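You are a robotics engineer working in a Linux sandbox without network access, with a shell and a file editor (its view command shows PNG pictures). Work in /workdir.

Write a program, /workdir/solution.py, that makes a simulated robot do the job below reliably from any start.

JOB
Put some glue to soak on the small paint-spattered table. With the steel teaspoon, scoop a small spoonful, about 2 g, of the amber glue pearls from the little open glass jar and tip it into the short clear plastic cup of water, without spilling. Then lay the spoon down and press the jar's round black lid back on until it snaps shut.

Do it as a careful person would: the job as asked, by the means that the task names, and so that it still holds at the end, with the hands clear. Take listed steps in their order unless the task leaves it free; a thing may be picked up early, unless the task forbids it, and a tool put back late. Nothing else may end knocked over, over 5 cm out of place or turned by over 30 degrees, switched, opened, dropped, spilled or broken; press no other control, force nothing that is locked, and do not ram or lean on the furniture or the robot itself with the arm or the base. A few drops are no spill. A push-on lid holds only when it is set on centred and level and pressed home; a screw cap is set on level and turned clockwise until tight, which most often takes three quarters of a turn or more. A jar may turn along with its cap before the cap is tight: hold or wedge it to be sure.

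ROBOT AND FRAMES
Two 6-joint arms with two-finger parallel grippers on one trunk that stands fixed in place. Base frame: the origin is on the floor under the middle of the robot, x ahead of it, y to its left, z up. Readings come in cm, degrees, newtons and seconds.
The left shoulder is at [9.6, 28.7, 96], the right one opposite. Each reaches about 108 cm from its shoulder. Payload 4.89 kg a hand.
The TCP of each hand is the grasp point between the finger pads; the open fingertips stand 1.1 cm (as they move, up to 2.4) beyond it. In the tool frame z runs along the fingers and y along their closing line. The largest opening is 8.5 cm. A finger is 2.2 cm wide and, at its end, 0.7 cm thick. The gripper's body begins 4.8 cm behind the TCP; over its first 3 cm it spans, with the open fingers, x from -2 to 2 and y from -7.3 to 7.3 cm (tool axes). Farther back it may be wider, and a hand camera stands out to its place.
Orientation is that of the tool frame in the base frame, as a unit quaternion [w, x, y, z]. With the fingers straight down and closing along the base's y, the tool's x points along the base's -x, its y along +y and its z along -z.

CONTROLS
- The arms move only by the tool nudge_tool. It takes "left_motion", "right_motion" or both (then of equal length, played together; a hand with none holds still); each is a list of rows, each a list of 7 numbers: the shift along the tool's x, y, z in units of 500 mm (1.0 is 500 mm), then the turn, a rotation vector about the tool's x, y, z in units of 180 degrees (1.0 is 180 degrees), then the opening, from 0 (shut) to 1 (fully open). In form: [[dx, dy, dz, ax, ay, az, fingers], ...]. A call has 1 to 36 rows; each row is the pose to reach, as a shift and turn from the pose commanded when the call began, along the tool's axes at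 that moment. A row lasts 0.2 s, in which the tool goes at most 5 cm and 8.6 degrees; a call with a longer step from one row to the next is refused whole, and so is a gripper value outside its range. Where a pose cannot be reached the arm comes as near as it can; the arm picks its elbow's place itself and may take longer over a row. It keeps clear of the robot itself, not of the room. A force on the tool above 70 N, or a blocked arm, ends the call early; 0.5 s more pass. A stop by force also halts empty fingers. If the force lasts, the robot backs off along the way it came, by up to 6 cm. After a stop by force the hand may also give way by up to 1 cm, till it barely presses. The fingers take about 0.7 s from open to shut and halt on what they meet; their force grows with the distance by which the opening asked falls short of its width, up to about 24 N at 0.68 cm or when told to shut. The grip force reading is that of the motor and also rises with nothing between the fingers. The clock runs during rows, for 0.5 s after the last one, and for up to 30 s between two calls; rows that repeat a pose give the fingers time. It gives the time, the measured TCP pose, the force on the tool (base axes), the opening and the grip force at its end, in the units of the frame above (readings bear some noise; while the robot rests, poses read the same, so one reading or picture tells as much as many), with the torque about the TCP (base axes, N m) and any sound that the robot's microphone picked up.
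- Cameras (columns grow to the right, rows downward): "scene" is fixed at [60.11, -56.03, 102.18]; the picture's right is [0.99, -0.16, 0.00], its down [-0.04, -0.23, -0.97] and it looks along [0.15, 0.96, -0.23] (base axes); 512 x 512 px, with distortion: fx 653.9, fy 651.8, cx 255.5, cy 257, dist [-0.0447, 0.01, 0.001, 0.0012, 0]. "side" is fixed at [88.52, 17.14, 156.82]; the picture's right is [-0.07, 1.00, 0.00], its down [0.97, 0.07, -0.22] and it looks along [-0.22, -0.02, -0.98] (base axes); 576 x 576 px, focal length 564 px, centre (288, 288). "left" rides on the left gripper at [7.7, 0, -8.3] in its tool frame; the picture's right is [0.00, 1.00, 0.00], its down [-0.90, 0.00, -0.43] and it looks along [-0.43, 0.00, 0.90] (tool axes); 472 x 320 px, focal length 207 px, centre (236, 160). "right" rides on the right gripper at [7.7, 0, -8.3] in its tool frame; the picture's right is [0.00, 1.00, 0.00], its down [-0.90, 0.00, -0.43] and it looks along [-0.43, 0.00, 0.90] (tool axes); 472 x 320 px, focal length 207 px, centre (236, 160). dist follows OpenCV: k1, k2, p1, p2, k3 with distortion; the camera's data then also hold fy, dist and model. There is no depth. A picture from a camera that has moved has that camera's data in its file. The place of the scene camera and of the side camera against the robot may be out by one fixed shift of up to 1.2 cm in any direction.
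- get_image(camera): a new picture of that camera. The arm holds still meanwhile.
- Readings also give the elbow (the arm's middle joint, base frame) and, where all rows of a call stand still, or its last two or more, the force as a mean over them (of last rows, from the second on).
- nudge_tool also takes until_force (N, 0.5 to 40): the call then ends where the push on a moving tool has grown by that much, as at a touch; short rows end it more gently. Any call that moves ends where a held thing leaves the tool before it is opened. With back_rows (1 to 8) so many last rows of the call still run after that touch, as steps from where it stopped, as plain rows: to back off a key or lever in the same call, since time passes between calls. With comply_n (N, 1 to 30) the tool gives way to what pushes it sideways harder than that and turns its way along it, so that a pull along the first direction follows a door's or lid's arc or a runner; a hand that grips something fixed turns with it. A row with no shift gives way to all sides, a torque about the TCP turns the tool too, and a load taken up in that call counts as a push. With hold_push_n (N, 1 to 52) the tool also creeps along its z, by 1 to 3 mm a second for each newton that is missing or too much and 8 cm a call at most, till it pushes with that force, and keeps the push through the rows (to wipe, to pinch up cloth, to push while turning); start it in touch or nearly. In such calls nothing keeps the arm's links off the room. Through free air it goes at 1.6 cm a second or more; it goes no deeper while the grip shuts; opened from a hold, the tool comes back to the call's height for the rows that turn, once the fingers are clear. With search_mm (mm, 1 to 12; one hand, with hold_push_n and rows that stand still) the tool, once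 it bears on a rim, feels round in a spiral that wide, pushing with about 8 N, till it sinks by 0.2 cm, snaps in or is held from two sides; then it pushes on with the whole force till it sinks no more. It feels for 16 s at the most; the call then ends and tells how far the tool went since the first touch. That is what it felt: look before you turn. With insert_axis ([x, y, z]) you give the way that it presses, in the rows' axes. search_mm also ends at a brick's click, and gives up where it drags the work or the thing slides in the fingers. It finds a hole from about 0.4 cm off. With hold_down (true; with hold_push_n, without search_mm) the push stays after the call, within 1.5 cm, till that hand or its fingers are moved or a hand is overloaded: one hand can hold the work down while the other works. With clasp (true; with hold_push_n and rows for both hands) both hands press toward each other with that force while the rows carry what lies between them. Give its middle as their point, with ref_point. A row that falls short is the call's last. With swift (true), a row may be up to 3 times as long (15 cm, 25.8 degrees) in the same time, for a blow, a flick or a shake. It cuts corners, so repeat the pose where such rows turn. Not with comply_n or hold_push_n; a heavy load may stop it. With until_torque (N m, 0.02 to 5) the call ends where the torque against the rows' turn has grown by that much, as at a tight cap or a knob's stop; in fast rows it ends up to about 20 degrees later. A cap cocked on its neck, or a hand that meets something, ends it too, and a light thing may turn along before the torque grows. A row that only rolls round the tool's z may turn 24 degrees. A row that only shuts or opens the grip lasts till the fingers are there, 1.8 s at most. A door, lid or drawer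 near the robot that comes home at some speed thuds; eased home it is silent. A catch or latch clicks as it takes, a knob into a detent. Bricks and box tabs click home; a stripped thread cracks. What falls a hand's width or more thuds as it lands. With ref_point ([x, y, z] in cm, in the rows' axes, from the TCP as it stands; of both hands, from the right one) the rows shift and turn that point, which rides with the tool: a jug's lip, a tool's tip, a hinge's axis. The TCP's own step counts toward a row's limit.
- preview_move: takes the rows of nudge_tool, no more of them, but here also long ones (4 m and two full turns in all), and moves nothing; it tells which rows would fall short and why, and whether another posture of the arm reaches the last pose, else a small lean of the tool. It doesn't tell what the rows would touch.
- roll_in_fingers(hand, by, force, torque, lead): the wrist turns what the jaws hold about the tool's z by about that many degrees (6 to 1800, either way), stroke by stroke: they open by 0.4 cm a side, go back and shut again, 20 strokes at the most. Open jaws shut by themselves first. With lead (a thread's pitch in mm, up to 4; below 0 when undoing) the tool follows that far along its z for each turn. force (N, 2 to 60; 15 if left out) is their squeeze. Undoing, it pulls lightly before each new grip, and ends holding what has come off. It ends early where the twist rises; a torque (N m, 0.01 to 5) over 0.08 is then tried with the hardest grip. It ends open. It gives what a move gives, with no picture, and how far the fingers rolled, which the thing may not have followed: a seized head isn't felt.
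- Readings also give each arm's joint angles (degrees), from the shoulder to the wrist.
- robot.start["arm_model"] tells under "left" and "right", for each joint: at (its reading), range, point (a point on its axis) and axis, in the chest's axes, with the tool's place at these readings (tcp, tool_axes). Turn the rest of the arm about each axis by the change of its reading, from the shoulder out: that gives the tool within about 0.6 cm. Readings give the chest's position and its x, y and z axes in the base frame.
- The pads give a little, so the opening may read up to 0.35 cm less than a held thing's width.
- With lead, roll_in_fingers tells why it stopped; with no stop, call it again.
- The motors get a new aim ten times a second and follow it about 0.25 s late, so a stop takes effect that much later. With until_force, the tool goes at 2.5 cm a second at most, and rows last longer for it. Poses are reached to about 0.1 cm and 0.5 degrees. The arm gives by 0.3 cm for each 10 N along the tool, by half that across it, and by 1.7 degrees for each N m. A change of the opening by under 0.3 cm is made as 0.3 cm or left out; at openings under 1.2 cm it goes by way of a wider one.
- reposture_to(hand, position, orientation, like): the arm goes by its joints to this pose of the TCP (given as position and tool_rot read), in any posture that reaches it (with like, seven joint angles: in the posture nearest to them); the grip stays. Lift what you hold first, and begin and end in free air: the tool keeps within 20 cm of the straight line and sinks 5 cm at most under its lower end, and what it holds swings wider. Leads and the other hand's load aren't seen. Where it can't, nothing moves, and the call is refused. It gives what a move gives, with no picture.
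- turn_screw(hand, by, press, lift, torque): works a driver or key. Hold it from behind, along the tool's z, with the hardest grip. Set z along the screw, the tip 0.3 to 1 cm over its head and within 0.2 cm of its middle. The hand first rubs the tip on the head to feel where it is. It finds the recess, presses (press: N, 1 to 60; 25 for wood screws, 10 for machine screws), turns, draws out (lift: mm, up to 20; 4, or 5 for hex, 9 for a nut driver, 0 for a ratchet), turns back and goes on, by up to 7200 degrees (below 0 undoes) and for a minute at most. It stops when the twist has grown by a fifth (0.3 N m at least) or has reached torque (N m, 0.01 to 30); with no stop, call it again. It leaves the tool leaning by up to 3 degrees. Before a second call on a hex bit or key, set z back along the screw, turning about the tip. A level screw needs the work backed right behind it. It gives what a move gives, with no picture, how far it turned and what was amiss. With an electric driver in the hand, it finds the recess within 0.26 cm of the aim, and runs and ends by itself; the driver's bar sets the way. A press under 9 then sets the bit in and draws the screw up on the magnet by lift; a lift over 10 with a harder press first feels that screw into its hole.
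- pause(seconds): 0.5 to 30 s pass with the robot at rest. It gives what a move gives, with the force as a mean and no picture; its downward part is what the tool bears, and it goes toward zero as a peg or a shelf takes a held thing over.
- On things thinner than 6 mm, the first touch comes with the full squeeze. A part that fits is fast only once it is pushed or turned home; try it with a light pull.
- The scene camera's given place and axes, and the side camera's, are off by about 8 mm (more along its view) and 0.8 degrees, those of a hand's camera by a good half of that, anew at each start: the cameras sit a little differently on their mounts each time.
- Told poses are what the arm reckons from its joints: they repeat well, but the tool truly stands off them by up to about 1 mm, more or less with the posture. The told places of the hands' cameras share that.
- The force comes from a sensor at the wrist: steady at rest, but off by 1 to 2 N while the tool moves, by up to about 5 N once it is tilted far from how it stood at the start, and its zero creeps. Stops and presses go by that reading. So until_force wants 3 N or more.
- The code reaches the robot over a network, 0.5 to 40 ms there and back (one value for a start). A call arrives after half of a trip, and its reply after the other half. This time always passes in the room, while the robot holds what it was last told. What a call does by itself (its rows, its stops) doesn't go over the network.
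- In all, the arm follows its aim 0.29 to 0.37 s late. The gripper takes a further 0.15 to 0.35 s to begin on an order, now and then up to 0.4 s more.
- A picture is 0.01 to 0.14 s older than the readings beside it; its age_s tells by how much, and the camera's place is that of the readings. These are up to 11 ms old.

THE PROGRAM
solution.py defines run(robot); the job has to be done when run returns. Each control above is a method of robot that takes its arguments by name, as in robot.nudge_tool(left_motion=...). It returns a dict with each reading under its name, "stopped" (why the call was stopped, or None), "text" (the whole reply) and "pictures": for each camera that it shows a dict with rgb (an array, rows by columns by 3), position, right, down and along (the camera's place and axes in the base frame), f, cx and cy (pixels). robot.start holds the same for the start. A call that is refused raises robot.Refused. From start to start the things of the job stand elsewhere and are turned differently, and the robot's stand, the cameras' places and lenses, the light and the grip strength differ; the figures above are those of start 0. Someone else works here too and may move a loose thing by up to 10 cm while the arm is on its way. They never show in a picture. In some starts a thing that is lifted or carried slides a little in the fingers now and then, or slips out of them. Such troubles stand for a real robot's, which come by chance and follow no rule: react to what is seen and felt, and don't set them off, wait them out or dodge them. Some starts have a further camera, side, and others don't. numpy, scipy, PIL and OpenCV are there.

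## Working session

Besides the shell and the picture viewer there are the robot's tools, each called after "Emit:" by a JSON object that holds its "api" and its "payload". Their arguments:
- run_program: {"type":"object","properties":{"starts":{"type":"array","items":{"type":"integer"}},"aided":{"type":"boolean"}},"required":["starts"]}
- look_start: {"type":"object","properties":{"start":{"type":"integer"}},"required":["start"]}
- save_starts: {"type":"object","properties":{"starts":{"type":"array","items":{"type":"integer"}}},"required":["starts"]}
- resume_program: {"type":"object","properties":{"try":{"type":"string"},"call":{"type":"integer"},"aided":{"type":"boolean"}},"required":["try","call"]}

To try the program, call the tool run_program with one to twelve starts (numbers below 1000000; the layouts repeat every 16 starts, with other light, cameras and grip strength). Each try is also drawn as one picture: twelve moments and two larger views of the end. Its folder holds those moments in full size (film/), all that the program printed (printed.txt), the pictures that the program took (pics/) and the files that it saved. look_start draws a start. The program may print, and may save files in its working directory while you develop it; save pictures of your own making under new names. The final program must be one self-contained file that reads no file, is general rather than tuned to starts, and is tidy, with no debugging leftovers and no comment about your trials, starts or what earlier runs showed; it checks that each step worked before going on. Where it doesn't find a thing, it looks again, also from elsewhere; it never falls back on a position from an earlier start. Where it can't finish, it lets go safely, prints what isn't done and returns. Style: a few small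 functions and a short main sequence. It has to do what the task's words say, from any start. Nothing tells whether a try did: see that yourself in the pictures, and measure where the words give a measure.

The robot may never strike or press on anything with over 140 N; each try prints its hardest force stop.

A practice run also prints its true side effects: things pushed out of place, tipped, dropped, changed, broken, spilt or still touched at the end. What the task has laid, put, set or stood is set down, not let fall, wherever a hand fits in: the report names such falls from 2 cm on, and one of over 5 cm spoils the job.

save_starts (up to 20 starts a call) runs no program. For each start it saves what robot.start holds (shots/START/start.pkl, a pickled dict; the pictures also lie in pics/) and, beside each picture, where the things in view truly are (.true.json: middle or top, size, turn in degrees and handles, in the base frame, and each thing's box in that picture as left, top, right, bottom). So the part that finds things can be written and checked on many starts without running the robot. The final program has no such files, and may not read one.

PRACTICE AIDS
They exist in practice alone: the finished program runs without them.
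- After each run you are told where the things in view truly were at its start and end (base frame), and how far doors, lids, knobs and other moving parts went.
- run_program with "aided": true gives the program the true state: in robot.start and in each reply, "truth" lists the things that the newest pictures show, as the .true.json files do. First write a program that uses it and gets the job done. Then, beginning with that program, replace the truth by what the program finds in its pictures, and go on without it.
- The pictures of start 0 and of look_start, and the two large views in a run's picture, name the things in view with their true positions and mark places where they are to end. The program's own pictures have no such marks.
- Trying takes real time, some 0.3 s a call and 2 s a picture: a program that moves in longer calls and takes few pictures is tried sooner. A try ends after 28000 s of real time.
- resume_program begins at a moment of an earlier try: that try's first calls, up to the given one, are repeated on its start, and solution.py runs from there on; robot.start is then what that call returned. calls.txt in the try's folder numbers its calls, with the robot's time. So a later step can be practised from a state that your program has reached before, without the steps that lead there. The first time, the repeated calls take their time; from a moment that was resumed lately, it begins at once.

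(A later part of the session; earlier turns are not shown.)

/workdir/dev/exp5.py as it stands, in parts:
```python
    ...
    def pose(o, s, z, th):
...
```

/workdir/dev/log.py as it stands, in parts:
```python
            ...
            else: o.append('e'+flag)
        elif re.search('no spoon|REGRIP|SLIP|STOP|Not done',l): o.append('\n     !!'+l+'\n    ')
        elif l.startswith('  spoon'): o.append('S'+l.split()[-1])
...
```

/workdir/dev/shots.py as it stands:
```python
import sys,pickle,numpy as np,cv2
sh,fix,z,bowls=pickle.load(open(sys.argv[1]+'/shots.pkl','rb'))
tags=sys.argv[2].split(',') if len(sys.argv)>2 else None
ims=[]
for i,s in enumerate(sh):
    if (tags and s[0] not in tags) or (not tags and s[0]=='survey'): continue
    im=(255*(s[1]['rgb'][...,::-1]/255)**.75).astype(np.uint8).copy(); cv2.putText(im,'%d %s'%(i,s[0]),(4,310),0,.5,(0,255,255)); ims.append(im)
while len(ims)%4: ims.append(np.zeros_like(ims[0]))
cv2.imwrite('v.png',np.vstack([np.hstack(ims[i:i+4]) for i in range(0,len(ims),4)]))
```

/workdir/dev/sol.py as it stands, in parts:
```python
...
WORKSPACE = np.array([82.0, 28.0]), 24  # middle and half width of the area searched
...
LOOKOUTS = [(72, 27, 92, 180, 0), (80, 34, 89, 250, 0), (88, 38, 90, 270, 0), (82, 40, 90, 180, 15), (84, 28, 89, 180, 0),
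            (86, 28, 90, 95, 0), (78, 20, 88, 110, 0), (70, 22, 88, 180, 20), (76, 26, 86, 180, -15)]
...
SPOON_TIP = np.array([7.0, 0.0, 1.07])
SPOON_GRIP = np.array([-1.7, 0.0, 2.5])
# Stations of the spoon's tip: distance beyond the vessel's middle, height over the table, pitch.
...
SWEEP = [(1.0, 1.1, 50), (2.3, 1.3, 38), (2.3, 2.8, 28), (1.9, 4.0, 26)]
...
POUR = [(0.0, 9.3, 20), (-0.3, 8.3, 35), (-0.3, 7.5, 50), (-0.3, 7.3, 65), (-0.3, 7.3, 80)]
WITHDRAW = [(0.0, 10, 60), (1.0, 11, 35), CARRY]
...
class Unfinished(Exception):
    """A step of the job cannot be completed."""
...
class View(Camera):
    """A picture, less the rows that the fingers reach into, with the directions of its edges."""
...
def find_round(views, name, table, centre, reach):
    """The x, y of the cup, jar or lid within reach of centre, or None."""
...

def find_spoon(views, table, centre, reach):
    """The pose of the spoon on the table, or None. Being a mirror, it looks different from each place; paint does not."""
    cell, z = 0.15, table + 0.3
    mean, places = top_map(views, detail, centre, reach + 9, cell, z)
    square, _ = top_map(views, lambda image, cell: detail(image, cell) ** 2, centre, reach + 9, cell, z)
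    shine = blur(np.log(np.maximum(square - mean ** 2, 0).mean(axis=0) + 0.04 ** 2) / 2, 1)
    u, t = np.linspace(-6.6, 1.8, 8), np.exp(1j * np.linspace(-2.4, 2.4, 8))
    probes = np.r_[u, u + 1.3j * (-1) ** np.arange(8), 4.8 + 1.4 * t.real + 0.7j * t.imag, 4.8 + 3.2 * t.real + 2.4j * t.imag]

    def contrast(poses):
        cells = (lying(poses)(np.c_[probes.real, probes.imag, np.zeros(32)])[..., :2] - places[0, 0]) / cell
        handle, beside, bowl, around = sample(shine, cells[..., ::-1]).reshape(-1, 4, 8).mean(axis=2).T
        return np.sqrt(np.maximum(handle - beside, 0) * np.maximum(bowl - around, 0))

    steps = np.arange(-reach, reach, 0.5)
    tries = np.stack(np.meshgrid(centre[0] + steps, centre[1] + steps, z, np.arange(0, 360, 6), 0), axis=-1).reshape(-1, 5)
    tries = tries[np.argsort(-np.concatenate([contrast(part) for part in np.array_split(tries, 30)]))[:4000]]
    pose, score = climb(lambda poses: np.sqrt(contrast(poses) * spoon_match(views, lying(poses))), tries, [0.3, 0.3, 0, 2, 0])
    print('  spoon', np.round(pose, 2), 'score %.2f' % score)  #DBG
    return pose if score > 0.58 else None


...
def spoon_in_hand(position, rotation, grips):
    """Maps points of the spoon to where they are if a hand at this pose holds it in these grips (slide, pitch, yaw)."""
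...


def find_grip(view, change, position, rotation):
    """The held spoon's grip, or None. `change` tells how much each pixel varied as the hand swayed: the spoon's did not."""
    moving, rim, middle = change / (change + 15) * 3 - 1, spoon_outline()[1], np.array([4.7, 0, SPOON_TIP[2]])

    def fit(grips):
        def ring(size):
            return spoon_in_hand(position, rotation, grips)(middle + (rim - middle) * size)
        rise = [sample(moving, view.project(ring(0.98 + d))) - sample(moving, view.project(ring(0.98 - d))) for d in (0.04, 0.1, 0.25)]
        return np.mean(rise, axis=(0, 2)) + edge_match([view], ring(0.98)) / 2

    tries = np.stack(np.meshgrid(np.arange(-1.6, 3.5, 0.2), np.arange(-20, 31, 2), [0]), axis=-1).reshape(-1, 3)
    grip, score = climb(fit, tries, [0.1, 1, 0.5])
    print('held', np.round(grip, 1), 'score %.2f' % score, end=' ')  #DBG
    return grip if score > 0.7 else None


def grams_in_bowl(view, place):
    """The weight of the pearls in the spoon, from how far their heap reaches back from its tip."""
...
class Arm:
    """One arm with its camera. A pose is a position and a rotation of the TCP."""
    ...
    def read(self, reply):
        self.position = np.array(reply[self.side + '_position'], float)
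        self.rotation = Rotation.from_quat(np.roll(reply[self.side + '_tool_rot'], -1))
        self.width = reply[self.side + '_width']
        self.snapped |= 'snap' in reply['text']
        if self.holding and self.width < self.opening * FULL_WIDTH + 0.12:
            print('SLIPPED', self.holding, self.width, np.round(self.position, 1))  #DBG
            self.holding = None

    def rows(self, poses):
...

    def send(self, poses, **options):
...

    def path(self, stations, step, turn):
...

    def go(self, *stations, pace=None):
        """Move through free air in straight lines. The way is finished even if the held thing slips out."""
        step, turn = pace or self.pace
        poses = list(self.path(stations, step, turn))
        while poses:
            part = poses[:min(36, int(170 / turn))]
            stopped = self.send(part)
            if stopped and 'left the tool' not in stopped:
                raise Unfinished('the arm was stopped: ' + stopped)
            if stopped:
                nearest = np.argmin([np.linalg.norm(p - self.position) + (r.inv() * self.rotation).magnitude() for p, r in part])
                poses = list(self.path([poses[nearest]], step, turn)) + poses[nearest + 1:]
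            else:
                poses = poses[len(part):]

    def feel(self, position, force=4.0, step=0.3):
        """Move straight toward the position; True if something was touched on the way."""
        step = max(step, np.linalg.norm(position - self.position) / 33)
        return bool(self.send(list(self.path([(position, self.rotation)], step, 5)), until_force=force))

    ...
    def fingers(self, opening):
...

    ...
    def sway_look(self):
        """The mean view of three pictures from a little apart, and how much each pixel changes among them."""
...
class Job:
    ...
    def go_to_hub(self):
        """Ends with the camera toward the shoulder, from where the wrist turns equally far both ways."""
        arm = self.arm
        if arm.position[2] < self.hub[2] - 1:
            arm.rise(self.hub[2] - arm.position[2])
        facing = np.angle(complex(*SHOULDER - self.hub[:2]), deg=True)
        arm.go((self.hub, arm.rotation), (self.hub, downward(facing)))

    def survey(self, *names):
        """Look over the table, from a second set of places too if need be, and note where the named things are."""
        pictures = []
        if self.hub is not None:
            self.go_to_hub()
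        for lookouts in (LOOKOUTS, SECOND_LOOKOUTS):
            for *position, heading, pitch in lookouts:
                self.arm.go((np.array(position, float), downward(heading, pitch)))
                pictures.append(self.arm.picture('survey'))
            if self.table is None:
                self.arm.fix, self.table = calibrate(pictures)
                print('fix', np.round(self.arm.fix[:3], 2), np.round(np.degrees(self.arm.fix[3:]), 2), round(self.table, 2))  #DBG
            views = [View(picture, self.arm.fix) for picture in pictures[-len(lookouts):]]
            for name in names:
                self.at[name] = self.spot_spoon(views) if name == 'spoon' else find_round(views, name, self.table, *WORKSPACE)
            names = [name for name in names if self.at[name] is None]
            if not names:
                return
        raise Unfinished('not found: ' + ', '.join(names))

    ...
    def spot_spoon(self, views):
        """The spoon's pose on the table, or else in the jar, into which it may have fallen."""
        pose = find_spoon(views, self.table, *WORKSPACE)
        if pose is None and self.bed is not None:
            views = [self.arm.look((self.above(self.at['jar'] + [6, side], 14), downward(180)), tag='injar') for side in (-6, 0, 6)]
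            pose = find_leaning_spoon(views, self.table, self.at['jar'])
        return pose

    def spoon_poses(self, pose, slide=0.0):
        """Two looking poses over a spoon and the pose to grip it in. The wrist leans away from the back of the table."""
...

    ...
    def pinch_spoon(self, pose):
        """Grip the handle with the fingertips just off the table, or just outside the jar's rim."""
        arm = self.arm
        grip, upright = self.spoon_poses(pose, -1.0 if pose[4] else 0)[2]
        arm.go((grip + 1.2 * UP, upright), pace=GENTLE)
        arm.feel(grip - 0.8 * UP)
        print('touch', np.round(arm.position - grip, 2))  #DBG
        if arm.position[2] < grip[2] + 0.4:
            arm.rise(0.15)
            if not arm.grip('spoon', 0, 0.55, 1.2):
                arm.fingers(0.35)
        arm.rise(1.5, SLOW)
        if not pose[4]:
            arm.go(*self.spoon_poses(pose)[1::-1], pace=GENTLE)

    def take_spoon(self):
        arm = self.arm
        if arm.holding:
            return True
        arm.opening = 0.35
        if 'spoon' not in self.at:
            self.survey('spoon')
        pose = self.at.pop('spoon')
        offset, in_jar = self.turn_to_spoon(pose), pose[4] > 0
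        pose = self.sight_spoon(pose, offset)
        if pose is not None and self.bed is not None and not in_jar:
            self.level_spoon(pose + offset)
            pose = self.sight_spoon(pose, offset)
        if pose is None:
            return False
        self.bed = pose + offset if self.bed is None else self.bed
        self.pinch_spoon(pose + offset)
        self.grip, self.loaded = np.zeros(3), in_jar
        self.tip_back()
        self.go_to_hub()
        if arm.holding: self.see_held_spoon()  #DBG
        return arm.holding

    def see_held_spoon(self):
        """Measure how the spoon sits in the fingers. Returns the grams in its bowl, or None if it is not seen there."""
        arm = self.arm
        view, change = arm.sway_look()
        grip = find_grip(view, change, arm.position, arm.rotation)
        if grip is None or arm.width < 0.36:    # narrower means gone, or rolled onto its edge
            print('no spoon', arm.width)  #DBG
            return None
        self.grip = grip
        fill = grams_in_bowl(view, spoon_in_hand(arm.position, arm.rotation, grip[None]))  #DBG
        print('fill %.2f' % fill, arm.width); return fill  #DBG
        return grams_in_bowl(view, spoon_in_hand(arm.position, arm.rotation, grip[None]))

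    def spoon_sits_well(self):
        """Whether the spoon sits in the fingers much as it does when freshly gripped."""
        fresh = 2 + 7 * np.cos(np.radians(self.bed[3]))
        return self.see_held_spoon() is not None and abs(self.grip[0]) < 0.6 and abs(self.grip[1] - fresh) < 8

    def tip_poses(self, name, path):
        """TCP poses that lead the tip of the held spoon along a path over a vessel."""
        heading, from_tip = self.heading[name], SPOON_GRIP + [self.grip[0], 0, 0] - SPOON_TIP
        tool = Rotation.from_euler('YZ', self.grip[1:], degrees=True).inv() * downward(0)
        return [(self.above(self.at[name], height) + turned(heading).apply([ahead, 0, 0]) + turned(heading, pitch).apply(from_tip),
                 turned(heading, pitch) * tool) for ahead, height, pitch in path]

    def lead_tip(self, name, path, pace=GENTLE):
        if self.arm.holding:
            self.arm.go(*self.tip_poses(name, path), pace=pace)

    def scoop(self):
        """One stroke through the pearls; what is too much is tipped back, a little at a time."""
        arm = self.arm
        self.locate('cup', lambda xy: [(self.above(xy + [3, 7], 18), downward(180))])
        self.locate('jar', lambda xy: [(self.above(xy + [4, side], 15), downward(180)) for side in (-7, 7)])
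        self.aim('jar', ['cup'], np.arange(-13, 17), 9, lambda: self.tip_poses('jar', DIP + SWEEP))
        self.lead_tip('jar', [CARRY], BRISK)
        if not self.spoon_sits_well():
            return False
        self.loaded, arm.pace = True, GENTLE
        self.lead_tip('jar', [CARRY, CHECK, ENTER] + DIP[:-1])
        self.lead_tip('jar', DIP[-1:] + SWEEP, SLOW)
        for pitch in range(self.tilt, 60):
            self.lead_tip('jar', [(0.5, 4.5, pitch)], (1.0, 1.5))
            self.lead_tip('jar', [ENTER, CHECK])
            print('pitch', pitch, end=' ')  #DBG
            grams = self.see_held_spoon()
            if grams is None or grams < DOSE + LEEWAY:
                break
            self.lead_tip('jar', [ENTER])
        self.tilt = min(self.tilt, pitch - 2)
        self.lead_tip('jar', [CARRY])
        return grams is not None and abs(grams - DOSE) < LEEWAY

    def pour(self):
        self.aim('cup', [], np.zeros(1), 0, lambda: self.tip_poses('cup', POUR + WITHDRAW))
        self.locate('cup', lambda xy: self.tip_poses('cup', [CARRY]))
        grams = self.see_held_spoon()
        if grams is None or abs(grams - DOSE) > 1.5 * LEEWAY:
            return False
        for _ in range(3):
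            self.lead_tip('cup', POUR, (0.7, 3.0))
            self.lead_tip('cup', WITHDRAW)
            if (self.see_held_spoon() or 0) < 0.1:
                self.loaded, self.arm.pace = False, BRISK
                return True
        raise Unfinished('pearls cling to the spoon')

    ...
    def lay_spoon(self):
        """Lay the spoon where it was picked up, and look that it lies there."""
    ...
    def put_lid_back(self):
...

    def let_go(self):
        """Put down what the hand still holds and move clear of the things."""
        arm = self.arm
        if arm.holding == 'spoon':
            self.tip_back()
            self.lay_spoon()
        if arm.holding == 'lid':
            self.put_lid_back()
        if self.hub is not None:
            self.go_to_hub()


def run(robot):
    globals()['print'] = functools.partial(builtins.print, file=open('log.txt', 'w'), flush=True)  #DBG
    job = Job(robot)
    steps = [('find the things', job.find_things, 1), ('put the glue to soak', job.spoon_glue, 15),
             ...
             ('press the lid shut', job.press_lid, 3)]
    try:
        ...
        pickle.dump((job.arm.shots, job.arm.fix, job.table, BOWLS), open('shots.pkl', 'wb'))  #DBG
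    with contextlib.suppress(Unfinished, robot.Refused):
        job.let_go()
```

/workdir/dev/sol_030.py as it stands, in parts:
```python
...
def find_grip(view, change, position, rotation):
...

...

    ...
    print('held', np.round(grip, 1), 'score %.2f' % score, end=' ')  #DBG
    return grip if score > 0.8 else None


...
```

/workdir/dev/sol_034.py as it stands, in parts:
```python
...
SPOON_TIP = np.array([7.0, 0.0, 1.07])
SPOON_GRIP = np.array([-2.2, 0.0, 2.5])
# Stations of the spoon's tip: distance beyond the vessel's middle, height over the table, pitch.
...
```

Emit:
{"api": "run_program", "payload": {"starts": [72,76,77,78], "aided": true}}

```text
start 72: the program ran to its end; ended at 622 s after 364 calls; force stops 0; side effects: none; picture: runs/040_start72/film.png
truly, at the start (base frame, cm): teaspoon middle [84.0, 34.5, 67.2], turned 51.0 degrees; glue pearls jar middle [70.0, 22.0, 68.5], turned -90.0 degrees; plastic water cup middle [70.5, 13.3, 69.9], turned -91.0 degrees; pale lily slat middle [59.1, 65.9, 98.1], turned 0.0 degrees; grape slat middle [67.9, 65.9, 98.0], turned 0.0 degrees; square-headed lily slat middle [50.6, 65.9, 98.2], turned 0.0 degrees; coppered lily slat middle [42.4, 65.9, 97.9], turned 0.0 degrees; paint rag middle [68.3, 45.6, 67.9], its own corners [[60.0, 44.1, 65.7], [73.7, 41.1, 66.4], [76.0, 46.0, 66.4], [63.0, 49.4, 66.1]], 36% lying open; rinsing mug middle [76.0, 52.4, 69.6], turned 135.0 degrees; water lily slat middle [34.5, 65.9, 97.9], turned 0.0 degrees; plastic palette middle [79.3, 37.0, 66.2], turned -90.0 degrees; fine brush middle [98.0, 37.3, 84.9], turned 77.0 degrees; picture card middle [98.8, 41.8, 84.5], turned -90.0 degrees; laurel slat middle [26.8, 65.8, 97.6],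 turned 0.0 degrees; wicker basket middle [99.2, 41.2, 79.2], turned -88.0 degrees; glue pearls lid middle [83.0, 19.0, 66.6], turned -90.0 degrees
truly, at the end (base frame, cm): teaspoon middle [83.4, 33.6, 67.1], turned 52.0 degrees; glue pearls jar middle [70.3, 22.0, 68.5], turned -90.0 degrees; plastic water cup middle [70.5, 13.3, 69.9], turned -91.0 degrees; plastic palette middle [79.6, 37.0, 66.2], turned -90.0 degrees; paint rag middle [68.3, 45.6, 67.9], its own corners [[60.0, 44.0, 65.7], [73.7, 41.1, 66.4], [76.0, 46.0, 66.4], [63.0, 49.4, 66.1]], 36% lying open; glue pearls lid middle [83.0, 19.0, 66.6], turned -90.0 degrees; rinsing mug middle [76.0, 52.4, 69.6], turned 135.0 degrees; fine brush middle [98.0, 37.3, 84.9], turned 77.0 degrees; dark blue pot lid middle [99.6, 33.3, 73.6], turned -92.0 degrees; fine brush middle [90.9, 17.7, 66.2], turned 94.0 degrees; picture card middle [98.8, 41.8, 84.5], turned -90.0 degrees; green earth pot lid middle [99.6, 25.6, 73.6], turned -88.0 degrees; dark blue paint pot middle [99.6, 33.3, 70.6], turned -92.0 degrees; wicker basket middle [99.2, 41.2, 79.2], turned -88.0 degrees; red paint pot middle [99.6, 39.2, 70.6], turned -89.0 degrees; green earth paint pot middle [99.6, 25.6, 70.6], turned -88.0 degrees

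grip -2.2 lost lost (0.2,11,w0.76) carry(0.2,11,w0.76) scoop(0.3,11,w0.76,2.7g) carry(0.3,11,w0.76) scoop(0.2,11,w0.76,2.9g) 
grip -2.7 (0.2,13,w0.76) carry(0.2,13,w0.76) scoop(0.8,14,w0.76,1.5g) carry(0.8,14,w0.76) scoop(1.4,17,w0.68,2.0g) 
grip -1.7 (0.3,13,w0.72) carry(0.3,13,w0.72) scoop(0.7,14,w0.68,2.0g) carry(1.0,17,w0.65,0.0g) scoop(1.0,16,w0.65,2.9g)

start 76: the program ran to its end; ended at 488 s after 278 calls; force stops 0; side effects: none; picture: runs/040_start76/film.png
truly, at the start (base frame, cm): teaspoon middle [88.4, 36.6, 67.1], turned 56.0 degrees; glue pearls jar middle [70.3, 22.6, 68.5], turned -30.0 degrees; plastic water cup middle [74.4, 11.2, 69.9], turned -74.0 degrees; square-headed lily slat middle [55.6, 65.9, 98.2], turned 0.0 degrees; pale lily slat middle [64.1, 65.9, 98.1], turned 0.0 degrees; coppered lily slat middle [47.5, 65.9, 97.9], turned 0.0 degrees; water lily slat middle [39.5, 65.9, 97.9], turned 0.0 degrees; grape slat middle [72.9, 65.9, 98.0], turned 0.0 degrees; laurel slat middle [31.8, 65.8, 97.6], turned 0.0 degrees; paint rag middle [73.3, 45.6, 67.9], its own corners [[65.0, 44.1, 65.7], [78.7, 41.1, 66.4], [81.0, 46.0, 66.4], [68.0, 49.4, 66.1]], 36% lying open; silvered olive slat middle [24.0, 65.8, 97.5], turned 0.0 degrees; rinsing mug middle [81.0, 52.4, 69.6], turned 135.0 degrees; olive slat middle [16.3, 65.8, 97.5], turned 0.0 degrees; chrome maulstick middle [93.0, -1.2, 59.1], turned -90.0 degrees; hook chain middle [21.9, 62.2, 68.5], turned to 0.0 degrees (shut -70.0, open 70.0); plastic palette middle [84.3, 37.0, 66.2], turned -90.0 degrees
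truly, at the end (base frame, cm): teaspoon middle [87.6, 35.6, 67.1], turned 54.0 degrees; glue pearls jar middle [70.4, 22.6, 68.5], turned -29.0 degrees; plastic water cup middle [74.4, 11.2, 69.9], turned -74.0 degrees; plastic palette middle [85.0, 37.0, 66.2], turned -90.0 degrees; paint rag middle [73.4, 45.5, 67.9], its own corners [[65.1, 43.5, 65.7], [78.8, 41.3, 66.4], [81.0, 46.0, 66.4], [68.0, 49.4, 66.1]], 36% lying open; rinsing mug middle [81.0, 52.4, 69.6], turned 135.0 degrees; glue pearls lid middle [88.0, 19.0, 66.6], turned -90.0 degrees; fine brush middle [103.0, 37.3, 84.9], turned 77.0 degrees; dark blue pot lid middle [104.6, 33.3, 73.6], turned -92.0 degrees; picture card middle [103.8, 41.8, 84.5], turned -90.0 degrees; fine brush middle [95.9, 17.7, 66.2], turned 94.0 degrees; wicker basket middle [104.2, 41.1, 79.2], turned -88.0 degrees; dark blue paint pot middle [104.6, 33.3, 70.6], turned -92.0 degrees; red paint pot middle [104.6, 39.2, 70.6], turned -89.0 degrees; green earth pot lid middle [104.6, 25.6, 73.6], turned -88.0 degrees; green earth paint pot middle [104.6, 25.6, 70.6], turned -88.0 degrees
truly, parts that move: hook chain turns from -70 (shut) to 70 (open) degrees: 0 at the start, 0 to 0 on the way, 0 at the end

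grip -2.2 (-0.2,7,w0.81) carry(-0.2,8,w0.81,0.0g) scoop(-0.2,7,w0.75,2.4g) carry(-0.2,8,w0.75) scoop(-0.2,8,w0.75,2.5g) 
grip -2.7 (-0.2,7,w0.81) carry(-0.2,7,w0.81) scoop(-0.2,6,w0.81,3.1g) carry(-0.3,11,w0.81,0.0g) scoop(-0.1,11,w0.81,2.6g) 
grip -1.7 (-0.1,8,w0.75) carry(-0.1,8,w0.75,0.0g) scoop(-0.3,12,w0.75,1.4g) carry(-0.4,14,w0.75,0.0g) scoop(-0.5,20,w0.72,1.3g)

start 77: the program ran to its end; ended at 509 s after 290 calls; force stops 0; side effects: none; picture: runs/040_start77/film.png
truly, at the start (base frame, cm): teaspoon middle [88.8, 40.4, 67.1], turned -9.0 degrees; glue pearls jar middle [72.8, 23.4, 68.5], turned 175.0 degrees; plastic water cup middle [77.6, 10.5, 69.9], turned -102.0 degrees; coppered lily slat middle [47.4, 65.9, 97.9], turned 0.0 degrees; water lily slat middle [39.5, 65.9, 97.9], turned 0.0 degrees; square-headed lily slat middle [55.6, 65.9, 98.2], turned 0.0 degrees; laurel slat middle [31.8, 65.8, 97.6], turned 0.0 degrees; silvered olive slat middle [24.0, 65.8, 97.5], turned 0.0 degrees; pale lily slat middle [64.1, 65.9, 98.1], turned 0.0 degrees; olive slat middle [16.2, 65.8, 97.5], turned 0.0 degrees; grape slat middle [72.9, 65.9, 98.0], turned 0.0 degrees; paint rag middle [73.3, 45.6, 67.9], its own corners [[65.0, 44.1, 65.7], [78.7, 41.1, 66.4], [81.0, 46.0, 66.4], [68.0, 49.4, 66.1]], 36% lying open
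truly, at the end (base frame, cm): teaspoon middle [88.2, 40.6, 67.1], turned -10.0 degrees; glue pearls jar middle [73.0, 23.4, 68.5], turned 177.0 degrees; plastic water cup middle [77.6, 10.5, 69.9], turned -102.0 degrees; plastic palette middle [84.8, 36.6, 66.2], turned -90.0 degrees; paint rag middle [73.0, 45.5, 67.9], its own corners [[64.8, 43.0, 65.5], [78.6, 42.2, 66.6], [81.0, 46.0, 66.4], [68.0, 49.4, 66.1]], 36% lying open; rinsing mug middle [81.0, 52.4, 69.6], turned 135.0 degrees; fine brush middle [103.0, 37.3, 84.9], turned 77.0 degrees; glue pearls lid middle [88.0, 19.0, 66.6], turned -90.0 degrees; picture card middle [103.8, 41.8, 84.5], turned -90.0 degrees; wicker basket middle [104.2, 41.2, 79.2], turned -88.0 degrees; dark blue pot lid middle [104.6, 33.3, 73.6], turned -92.0 degrees; red paint pot middle [104.6, 39.2, 70.6], turned -89.0 degrees; dark blue paint pot middle [104.6, 33.3, 70.6], turned -92.0 degrees; white paint pot middle [104.6, 45.2, 70.6], turned -91.0 degrees; raw sienna pot lid middle [104.6, 51.1, 73.6], turned -88.0 degrees; green earth pot lid middle [104.6, 25.6, 73.6], turned -88.0 degrees

grip -2.2 (0.2,13,w0.75) carry(0.2,17,w0.69,0.0g) scoop(0.8,17,w0.69,2.0g) carry(0.9,22,w0.69,0.0g) scoop(1.1,24,w0.69,2.9g) 
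grip -2.7 (0.2,10,w0.81) carry(0.1,14,w0.75) scoop(0.2,15,w0.75,2.5g) carry(0.2,15,w0.75) scoop(0.7,18,w0.72,1.5g) 
grip -1.7 (0.1,11,w0.72) carry(0.1,12,w0.72) scoop(0.6,17,w0.69,2.0g) carry(0.6,17,w0.69) scoop(0.6,16,w0.69,2.8g)

start 78: the program ran to its end; ended at 511 s after 300 calls; force stops 0; side effects: none; picture: runs/040_start78/film.png
truly, at the start (base frame, cm): teaspoon middle [85.0, 39.0, 67.1], turned 10.0 degrees; glue pearls jar middle [72.6, 28.1, 68.5], turned 164.0 degrees; plastic water cup middle [80.8, 14.5, 69.9], turned -80.0 degrees; paint rag middle [73.4, 50.6, 67.9], its own corners [[65.0, 49.1, 65.7], [78.7, 46.1, 66.4], [81.0, 51.0, 66.4], [68.0, 54.4, 66.1]], 36% lying open; pale lily slat middle [64.1, 70.9, 98.1], turned 0.0 degrees; square-headed lily slat middle [55.6, 70.9, 98.2], turned 0.0 degrees; coppered lily slat middle [47.5, 70.9, 97.9], turned 0.0 degrees; grape slat middle [72.9, 70.9, 98.0], turned 0.0 degrees; rinsing mug middle [81.0, 57.4, 69.6], turned 135.0 degrees; plastic palette middle [84.3, 42.0, 66.2], turned -90.0 degrees; water lily slat middle [39.5, 70.9, 97.9], turned 0.0 degrees; glue pearls lid middle [88.0, 24.0, 66.6], turned -90.0 degrees; fine brush middle [103.0, 42.3, 84.9], turned 77.0 degrees; picture card middle [103.8, 46.8, 84.5], turned -90.0 degrees
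truly, at the end (base frame, cm): teaspoon middle [85.0, 39.1, 67.1], turned 15.0 degrees; glue pearls jar middle [72.6, 28.1, 68.5], turned 164.0 degrees; plastic water cup middle [80.8, 14.5, 69.9], turned -80.0 degrees; plastic palette middle [84.5, 42.0, 66.2], turned -90.0 degrees; paint rag middle [73.3, 50.6, 67.9], its own corners [[65.0, 49.1, 65.7], [78.7, 46.1, 66.4], [81.0, 51.0, 66.4], [68.0, 54.4, 66.1]], 36% lying open; glue pearls lid middle [88.0, 24.0, 66.6], turned -90.0 degrees; rinsing mug middle [81.0, 57.4, 69.6], turned 135.0 degrees; fine brush middle [103.0, 42.3, 84.9], turned 77.0 degrees; fine brush middle [95.9, 22.7, 66.2], turned 94.0 degrees; dark blue pot lid middle [104.6, 38.3, 73.6], turned -92.0 degrees; green earth pot lid middle [104.6, 30.6, 73.6], turned -88.0 degrees; red pot lid middle [104.6, 44.2, 73.6], turned -89.0 degrees; dark blue paint pot middle [104.6, 38.3, 70.6], turned -92.0 degrees; picture card middle [103.8, 46.8, 84.5], turned -90.0 degrees; wicker basket middle [104.2, 46.1, 79.2], turned -88.0 degrees; green earth paint pot middle [104.6, 30.6, 70.6], turned -88.0 degrees

grip -2.2 (0.1,10,w0.75) carry(0.1,10,w0.75) scoop(0.0,10,w0.75,2.9g) carry(0.1,10,w0.75) scoop(0.1,10,w0.75,3.1g) 
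grip -2.7 (0.0,10,w0.82) carry(0.0,10,w0.82) scoop(0.0,10,w0.82,2.4g) carry(0.1,10,w0.82) scoop(0.1,10,w0.82,2.6g) 
grip -1.7 (0.1,10,w0.71) carry(0.1,10,w0.71,0.0g) scoop(0.1,10,w0.71,2.6g) carry(0.2,10,w0.71,0.0g) scoop(0.1,11,w0.71,3.1g)
```

```bash
cd /workdir; head -22 runs/039_start79/log.txt; python3 dev/shots.py runs/039_start79 spoon,laid,heldlid; cat > dev/e17.py <<'EOF'

def run(robot):
    arm = Arm(robot, 'left'); arm.opening = 0
    print(arm.position, arm.rotation.as_euler('ZYX', degrees=True))
    r = robot.nudge_tool(**arm.rows(list(arm.path([(arm.position + [6, 0, 3], arm.rotation)], 1.2, 3))))
    print(r['stopped'], [l for l in r['text'].split('\n') if 'left_' not in l and 'right' not in l and 'chest' not in l]); arm.read(r); print(arm.position, arm.rotation.as_euler('ZYX', degrees=True))
    r = robot.nudge_tool(**arm.rows(list(arm.path([(arm.position + [-8, 0, 0], arm.rotation)], 1.2, 3)))); arm.read(r); print(arm.position, arm.rotation.as_euler('ZYX', degrees=True))
EOF
cat dev/sol.py dev/e17.py > solution.py
```

```text
fix [ 0.06  0.45 -0.5 ] [-0.01  0.46  0.02] 66.11
  spoon [ 89.41  41.8   66.41 292.25   0.  ] score 0.83
(jar 0.45) (cup 0.40) (lid 0.38) spoon look [ 89.33  41.69  66.41 293.09   0.  ] score 1.12
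spoon look [ 89.38  41.75  66.41 292.18   0.  ] score 0.97
touch [ 0.02 -0.01 -0.07]
grip spoon 0.75
SLIPPED spoon 0.0 [85.4 43.4 77.9]
  STOP stopped in row 12 (left hand): the held thing left the tool; the commanded pose is now the measured one [85.45 43.36 77.86]
  spoon [ 87.49  45.85  66.41 298.94   0.  ] score 0.59
spoon look [ 87.06  45.81  66.41 295.19   0.  ] score 0.68
spoon look [ 87.13  45.82  66.41 294.99   0.  ] score 0.61
level [ 0.18 -0.2  -0.05]
spoon look [ 86.76  45.71  66.41 294.64   0.  ] score 0.96
spoon look [ 86.83  45.72  66.41 293.92   0.  ] score 0.96
touch [ 0.04  0.01 -0.12]
grip spoon 0.75
held [-0.   8.4 -1.2] score 1.10 fill 0.00 0.75
(cup 0.40) locate cup [71.31 14.2 ] moved 0.01
(jar 0.51) locate jar [76.33 24.77] moved 0.07
aim jar 180
held [-0.1 12.5 -0.2] score 1.63 fill 0.00 0.72
pitch 45 held [ 0.1 13.8 -0.6] score 1.55 fill 2.34 0.72
```

View /workdir/v.png

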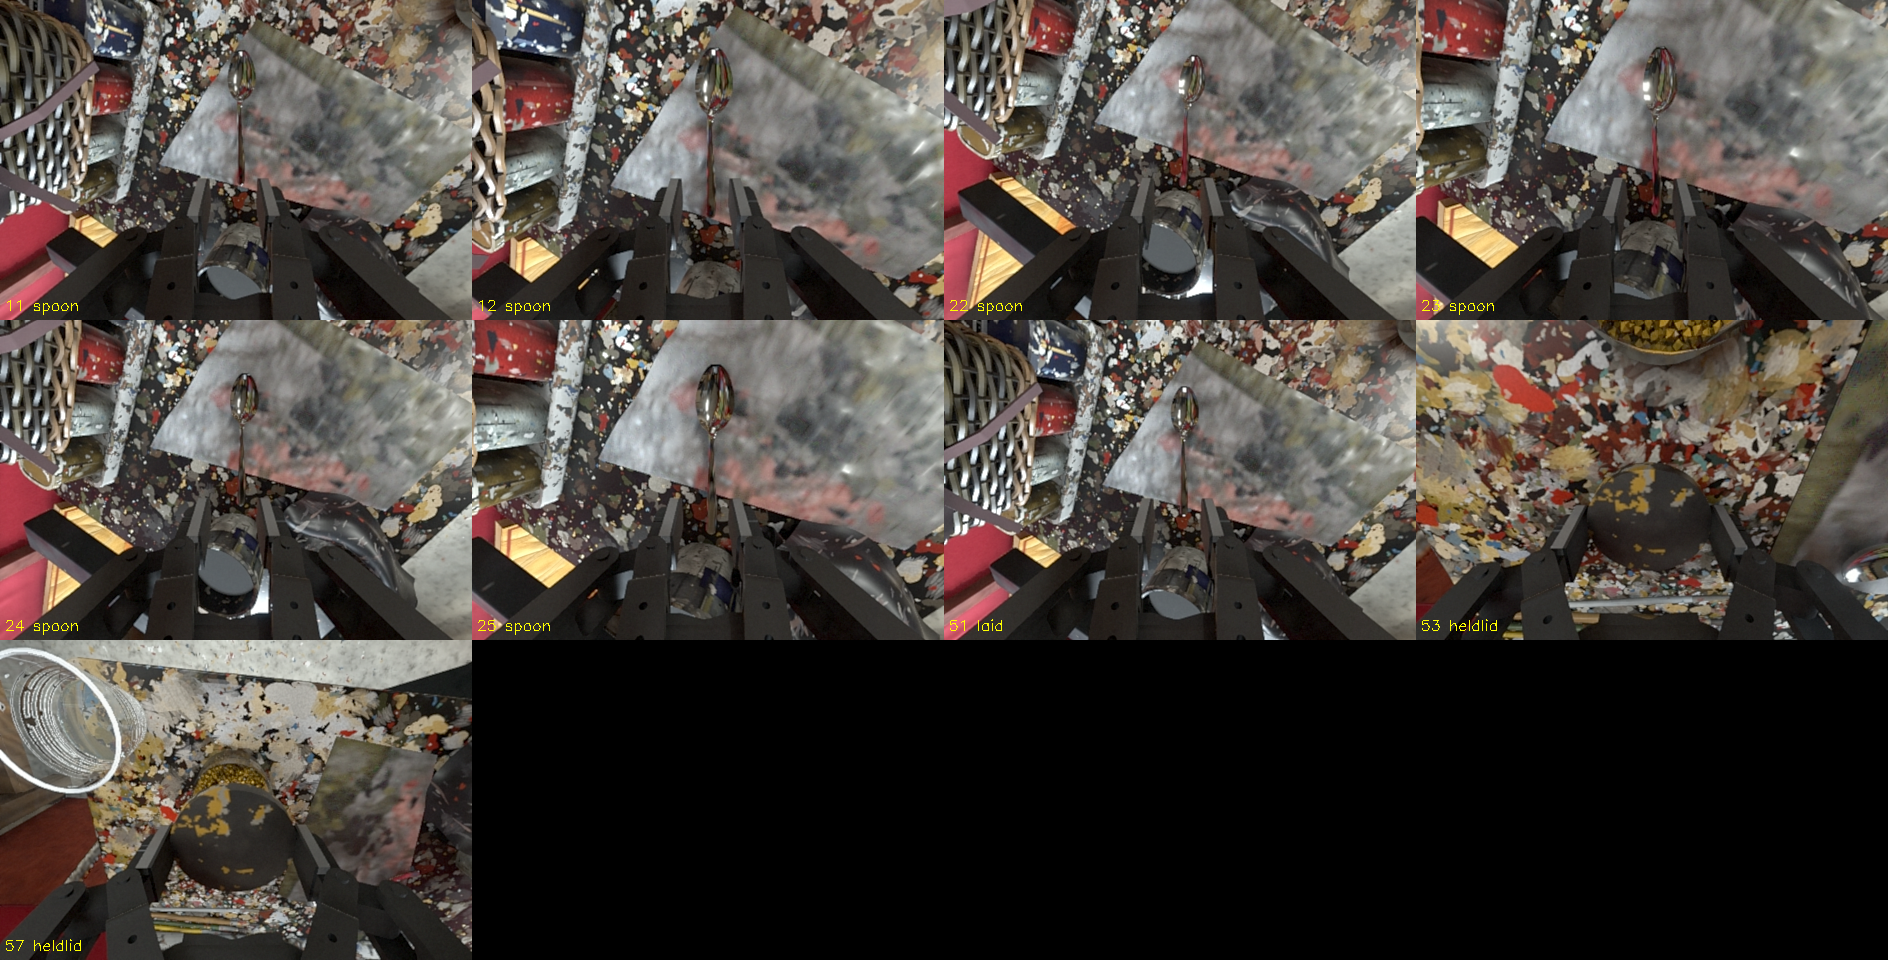

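Emit:
{"api": "resume_program", "payload": {"try": "039_start75", "call": 80}}

```text
start 75: the program ran to its end; ended at 121 s after 2 calls; force stops 0; side effects: spoon is still touched; picture: runs/041_start75/film.png
truly, at the start (base frame, cm): teaspoon middle [94.4, 38.7, 67.1], turned -13.0 degrees; glue pearls jar middle [90.0, 9.7, 68.5], turned 21.0 degrees; plastic water cup middle [76.1, 12.7, 69.9], turned 4.0 degrees; square-headed lily slat middle [60.6, 65.9, 98.2], turned 0.0 degrees; pale lily slat middle [69.1, 65.9, 98.1], turned 0.0 degrees; coppered lily slat middle [52.5, 65.9, 97.9], turned 0.0 degrees; paint rag middle [78.3, 45.6, 67.9], its own corners [[70.0, 44.1, 65.7], [83.7, 41.1, 66.4], [86.0, 46.0, 66.4], [73.0, 49.4, 66.1]], 36% lying open; grape slat middle [77.9, 65.9, 98.0], turned 0.0 degrees; water lily slat middle [44.5, 65.9, 97.9], turned 0.0 degrees; rinsing mug middle [86.0, 52.4, 69.6], turned 135.0 degrees; laurel slat middle [36.8, 65.8, 97.6], turned 0.0 degrees; plastic palette middle [89.3, 37.0, 66.2], turned -90.0 degrees; silvered olive slat middle [29.0, 65.8, 97.5], turned 0.0 degrees; glue pearls lid middle [93.0, 19.0, 66.6], turned -90.0 degrees
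truly, at the end (base frame, cm): teaspoon middle [87.1, 12.8, 74.7], turned -149.0 degrees; glue pearls jar middle [90.0, 9.7, 68.5], turned 21.0 degrees; plastic water cup middle [76.1, 12.7, 69.9], turned 4.0 degrees; glue pearls lid middle [93.0, 19.0, 66.6], turned -90.0 degrees; fine brush middle [100.9, 17.7, 66.2], turned 94.0 degrees; fine brush middle [102.8, 15.4, 66.4], turned 87.0 degrees; fine brush middle [104.3, 14.9, 66.3], turned 87.0 degrees; fine brush middle [105.5, 13.2, 66.3], turned 87.0 degrees; red ochre pot lid middle [109.6, 13.7, 73.6], turned -89.0 degrees; dark green pot lid middle [109.6, 7.8, 73.6], turned -92.0 degrees; red ochre paint pot middle [109.6, 13.7, 70.6], turned -89.0 degrees; fine brush middle [110.6, 13.4, 74.2], turned 95.0 degrees; violet pot lid middle [109.6, 19.7, 73.6], turned -91.0 degrees; dark green paint pot middle [109.6, 7.8, 70.6], turned -92.0 degrees; violet paint pot middle [109.6, 19.7, 70.6], turned -91.0 degrees; fine brush middle [111.4, 17.2, 74.2], turned 95.0 degrees
[95.18 12.93 77.01] [-149.23345446    4.20869293 -179.31705409]
None ['time: 118.9', 'left hand out of reach, approached as far as the arm can: row 1 (row 1: joint 3 at its end (1 is at the shoulder); short by 1.0 cm and 0.0 degrees)', "left joints allow a turn about the tool's z of: [210.0, -130.0]"]
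[95.35 12.95 77.16] [-149.19718129    4.2925653  -179.17398744]
[87.36 12.94 77.16] [-149.22959935    4.17830149 -179.20640551]
```

```bash
cd /workdir; python3 - <<'EOF'
s=open('dev/sol.py').read()
def rep(a,b):
    global s
    assert s.count(a)==1,(s.count(a),a)
    s=s.replace(a,b)
def between(a,b,new):
    global s
    i=s.index(a); j=s.index(b,i)
    s=s[:i]+new+s[j:]
rep('SPOON_GRIP = np.array([-1.7,','SPOON_GRIP = np.array([-2.2,')
rep("self.spoon_poses(pose, -1.0 if pose[4] else 0)","self.spoon_poses(pose, -0.5 if pose[4] else 0)")
rep("abs(self.grip[0]) < 0.6 and abs(self.grip[1] - fresh) < 8","abs(self.grip[0]) < 0.8 and abs(self.grip[1] - fresh) < 10")
rep('''        self.snapped |= 'snap' in reply['text']
''','''        self.snapped |= 'snap' in reply['text']
        self.fell_short = 'out of reach' in reply['text']
        if self.fell_short: print('  SHORT', self.position, [l for l in reply['text'].split('\\n') if 'out of reach' in l])  #DBG
''')
between('    def go(self, *stations','    def feel(','''    def go(self, *stations, pace=None):
        """Move through free air in straight lines, as far as the arm reaches, even if the held thing slips out."""
        step, turn = pace or self.pace
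        poses = list(self.path(stations, step, turn))
        while poses:
            part = poses[:min(36, int(170 / turn))]
            stopped, done = self.send(part), len(part)
            if stopped and 'left the tool' not in stopped:
                raise Unfinished('the arm was stopped: ' + stopped)
            if self.fell_short:
                return
            if stopped:
                done = 1 + np.argmin([np.linalg.norm(p - self.position) + (r.inv() * self.rotation).magnitude() for p, r in part])
            poses = list(self.path(poses[done:done + 1], step, turn))[:-1] + poses[done + 1:]

''')
rep('''        """TCP poses that lead the tip of the held spoon along a path over a vessel."""
''','''        """TCP poses that lead the tip of the held spoon along a path over a vessel. The hand never leans backward."""
        path = [(ahead, height, max(pitch, self.grip[1])) for ahead, height, pitch in path]
''')
rep('''            self.arm.go(*self.tip_poses(name, path), pace=pace)
''','''            self.arm.go(*self.tip_poses(name, path), pace=pace)
            if self.arm.fell_short:
                raise Unfinished('the %s is out of reach' % name)
''')
rep("self.tip_poses('jar', DIP + SWEEP))","self.tip_poses('jar', [FARTHEST] + DIP + SWEEP))")
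rep("self.tip_poses('cup', POUR + WITHDRAW))","self.tip_poses('cup', [FARTHEST] + POUR + WITHDRAW))")
rep('''DIP = [''','''FARTHEST = (0.5, 11, -10)               # needs more reach than any station does, however the spoon has slid
DIP = [''')
between('    def see_held_spoon','    def spoon_sits_well','''    def see_held_spoon(self):
        """Measure how the spoon sits in the fingers. Returns the grams in its bowl, or None if it is not seen there."""
        arm = self.arm
        for _ in range(3):
            if arm.width < 0.36:    # gone, or rolled onto its edge
                break
            view, change = arm.sway_look()
            grip = find_grip(view, change, arm.position, arm.rotation)
            if grip is not None and arm.width >= 0.36:
                self.grip = grip
                fill = grams_in_bowl(view, spoon_in_hand(arm.position, arm.rotation, grip[None]))  #DBG
                print('fill %.2f' % fill, arm.width); return fill  #DBG
                return grams_in_bowl(view, spoon_in_hand(arm.position, arm.rotation, grip[None]))
            print('no spoon', arm.width)  #DBG
        return None

''')
rep("return grip if score > 0.7 else None","return grip if score > 0.8 else None")
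rep("def find_spoon(views, table, centre, reach):","def find_spoon(views, table, centre, reach, least):")
rep("return pose if score > 0.58 else None","return pose if score > least else None")
rep('''        pose = find_spoon(views, self.table, *WORKSPACE)
''','''        pose = find_spoon(views, self.table, *WORKSPACE, least=0.5 if len(views) > len(LOOKOUTS) else 0.58)
''')
rep('''            views = [View(picture, self.arm.fix) for picture in pictures[-len(lookouts):]]
''','''            views = [View(picture, self.arm.fix) for picture in pictures]
''')
rep('''self.at[name] = self.spot_spoon(views) if name == 'spoon' else find_round(views, name, self.table, *WORKSPACE)''','''self.at[name] = (self.spot_spoon(views) if name == 'spoon' else
                                 find_round(views[-len(lookouts):], name, self.table, *WORKSPACE))''')
rep('''        if self.hub is not None:
            self.go_to_hub()
        for lookouts''','''        self.go_to_hub()
        for lookouts''')
rep('''        arm = self.arm
        if arm.position[2] < self.hub[2] - 1:''','''        arm = self.arm
        if self.hub is None:
            return
        if arm.position[2] < self.hub[2] - 1:''')
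between('    def let_go(self):','def run(robot)','''    def let_go(self):
        """Put down what the hand still holds."""
        if self.arm.holding == 'spoon':
            self.lay_spoon()
        if self.arm.holding == 'lid':
            self.put_lid_back()


''')
rep('''    with contextlib.suppress(Unfinished, robot.Refused):
        job.let_go()''','''    for step in (job.tip_back, job.let_go, job.go_to_hub):
        with contextlib.suppress(Unfinished, robot.Refused):
            step()''')
rep("        if arm.holding: self.see_held_spoon()  #DBG\n","")
open('dev/sol.py','w').write(s)
EOF
sed -i 's/no spoon|REGRIP/no spoon|SHORT|leaning|REGRIP/' dev/log.py; cp dev/sol.py solution.py; python3 -c "import solution"
```

```text
(no output)
```

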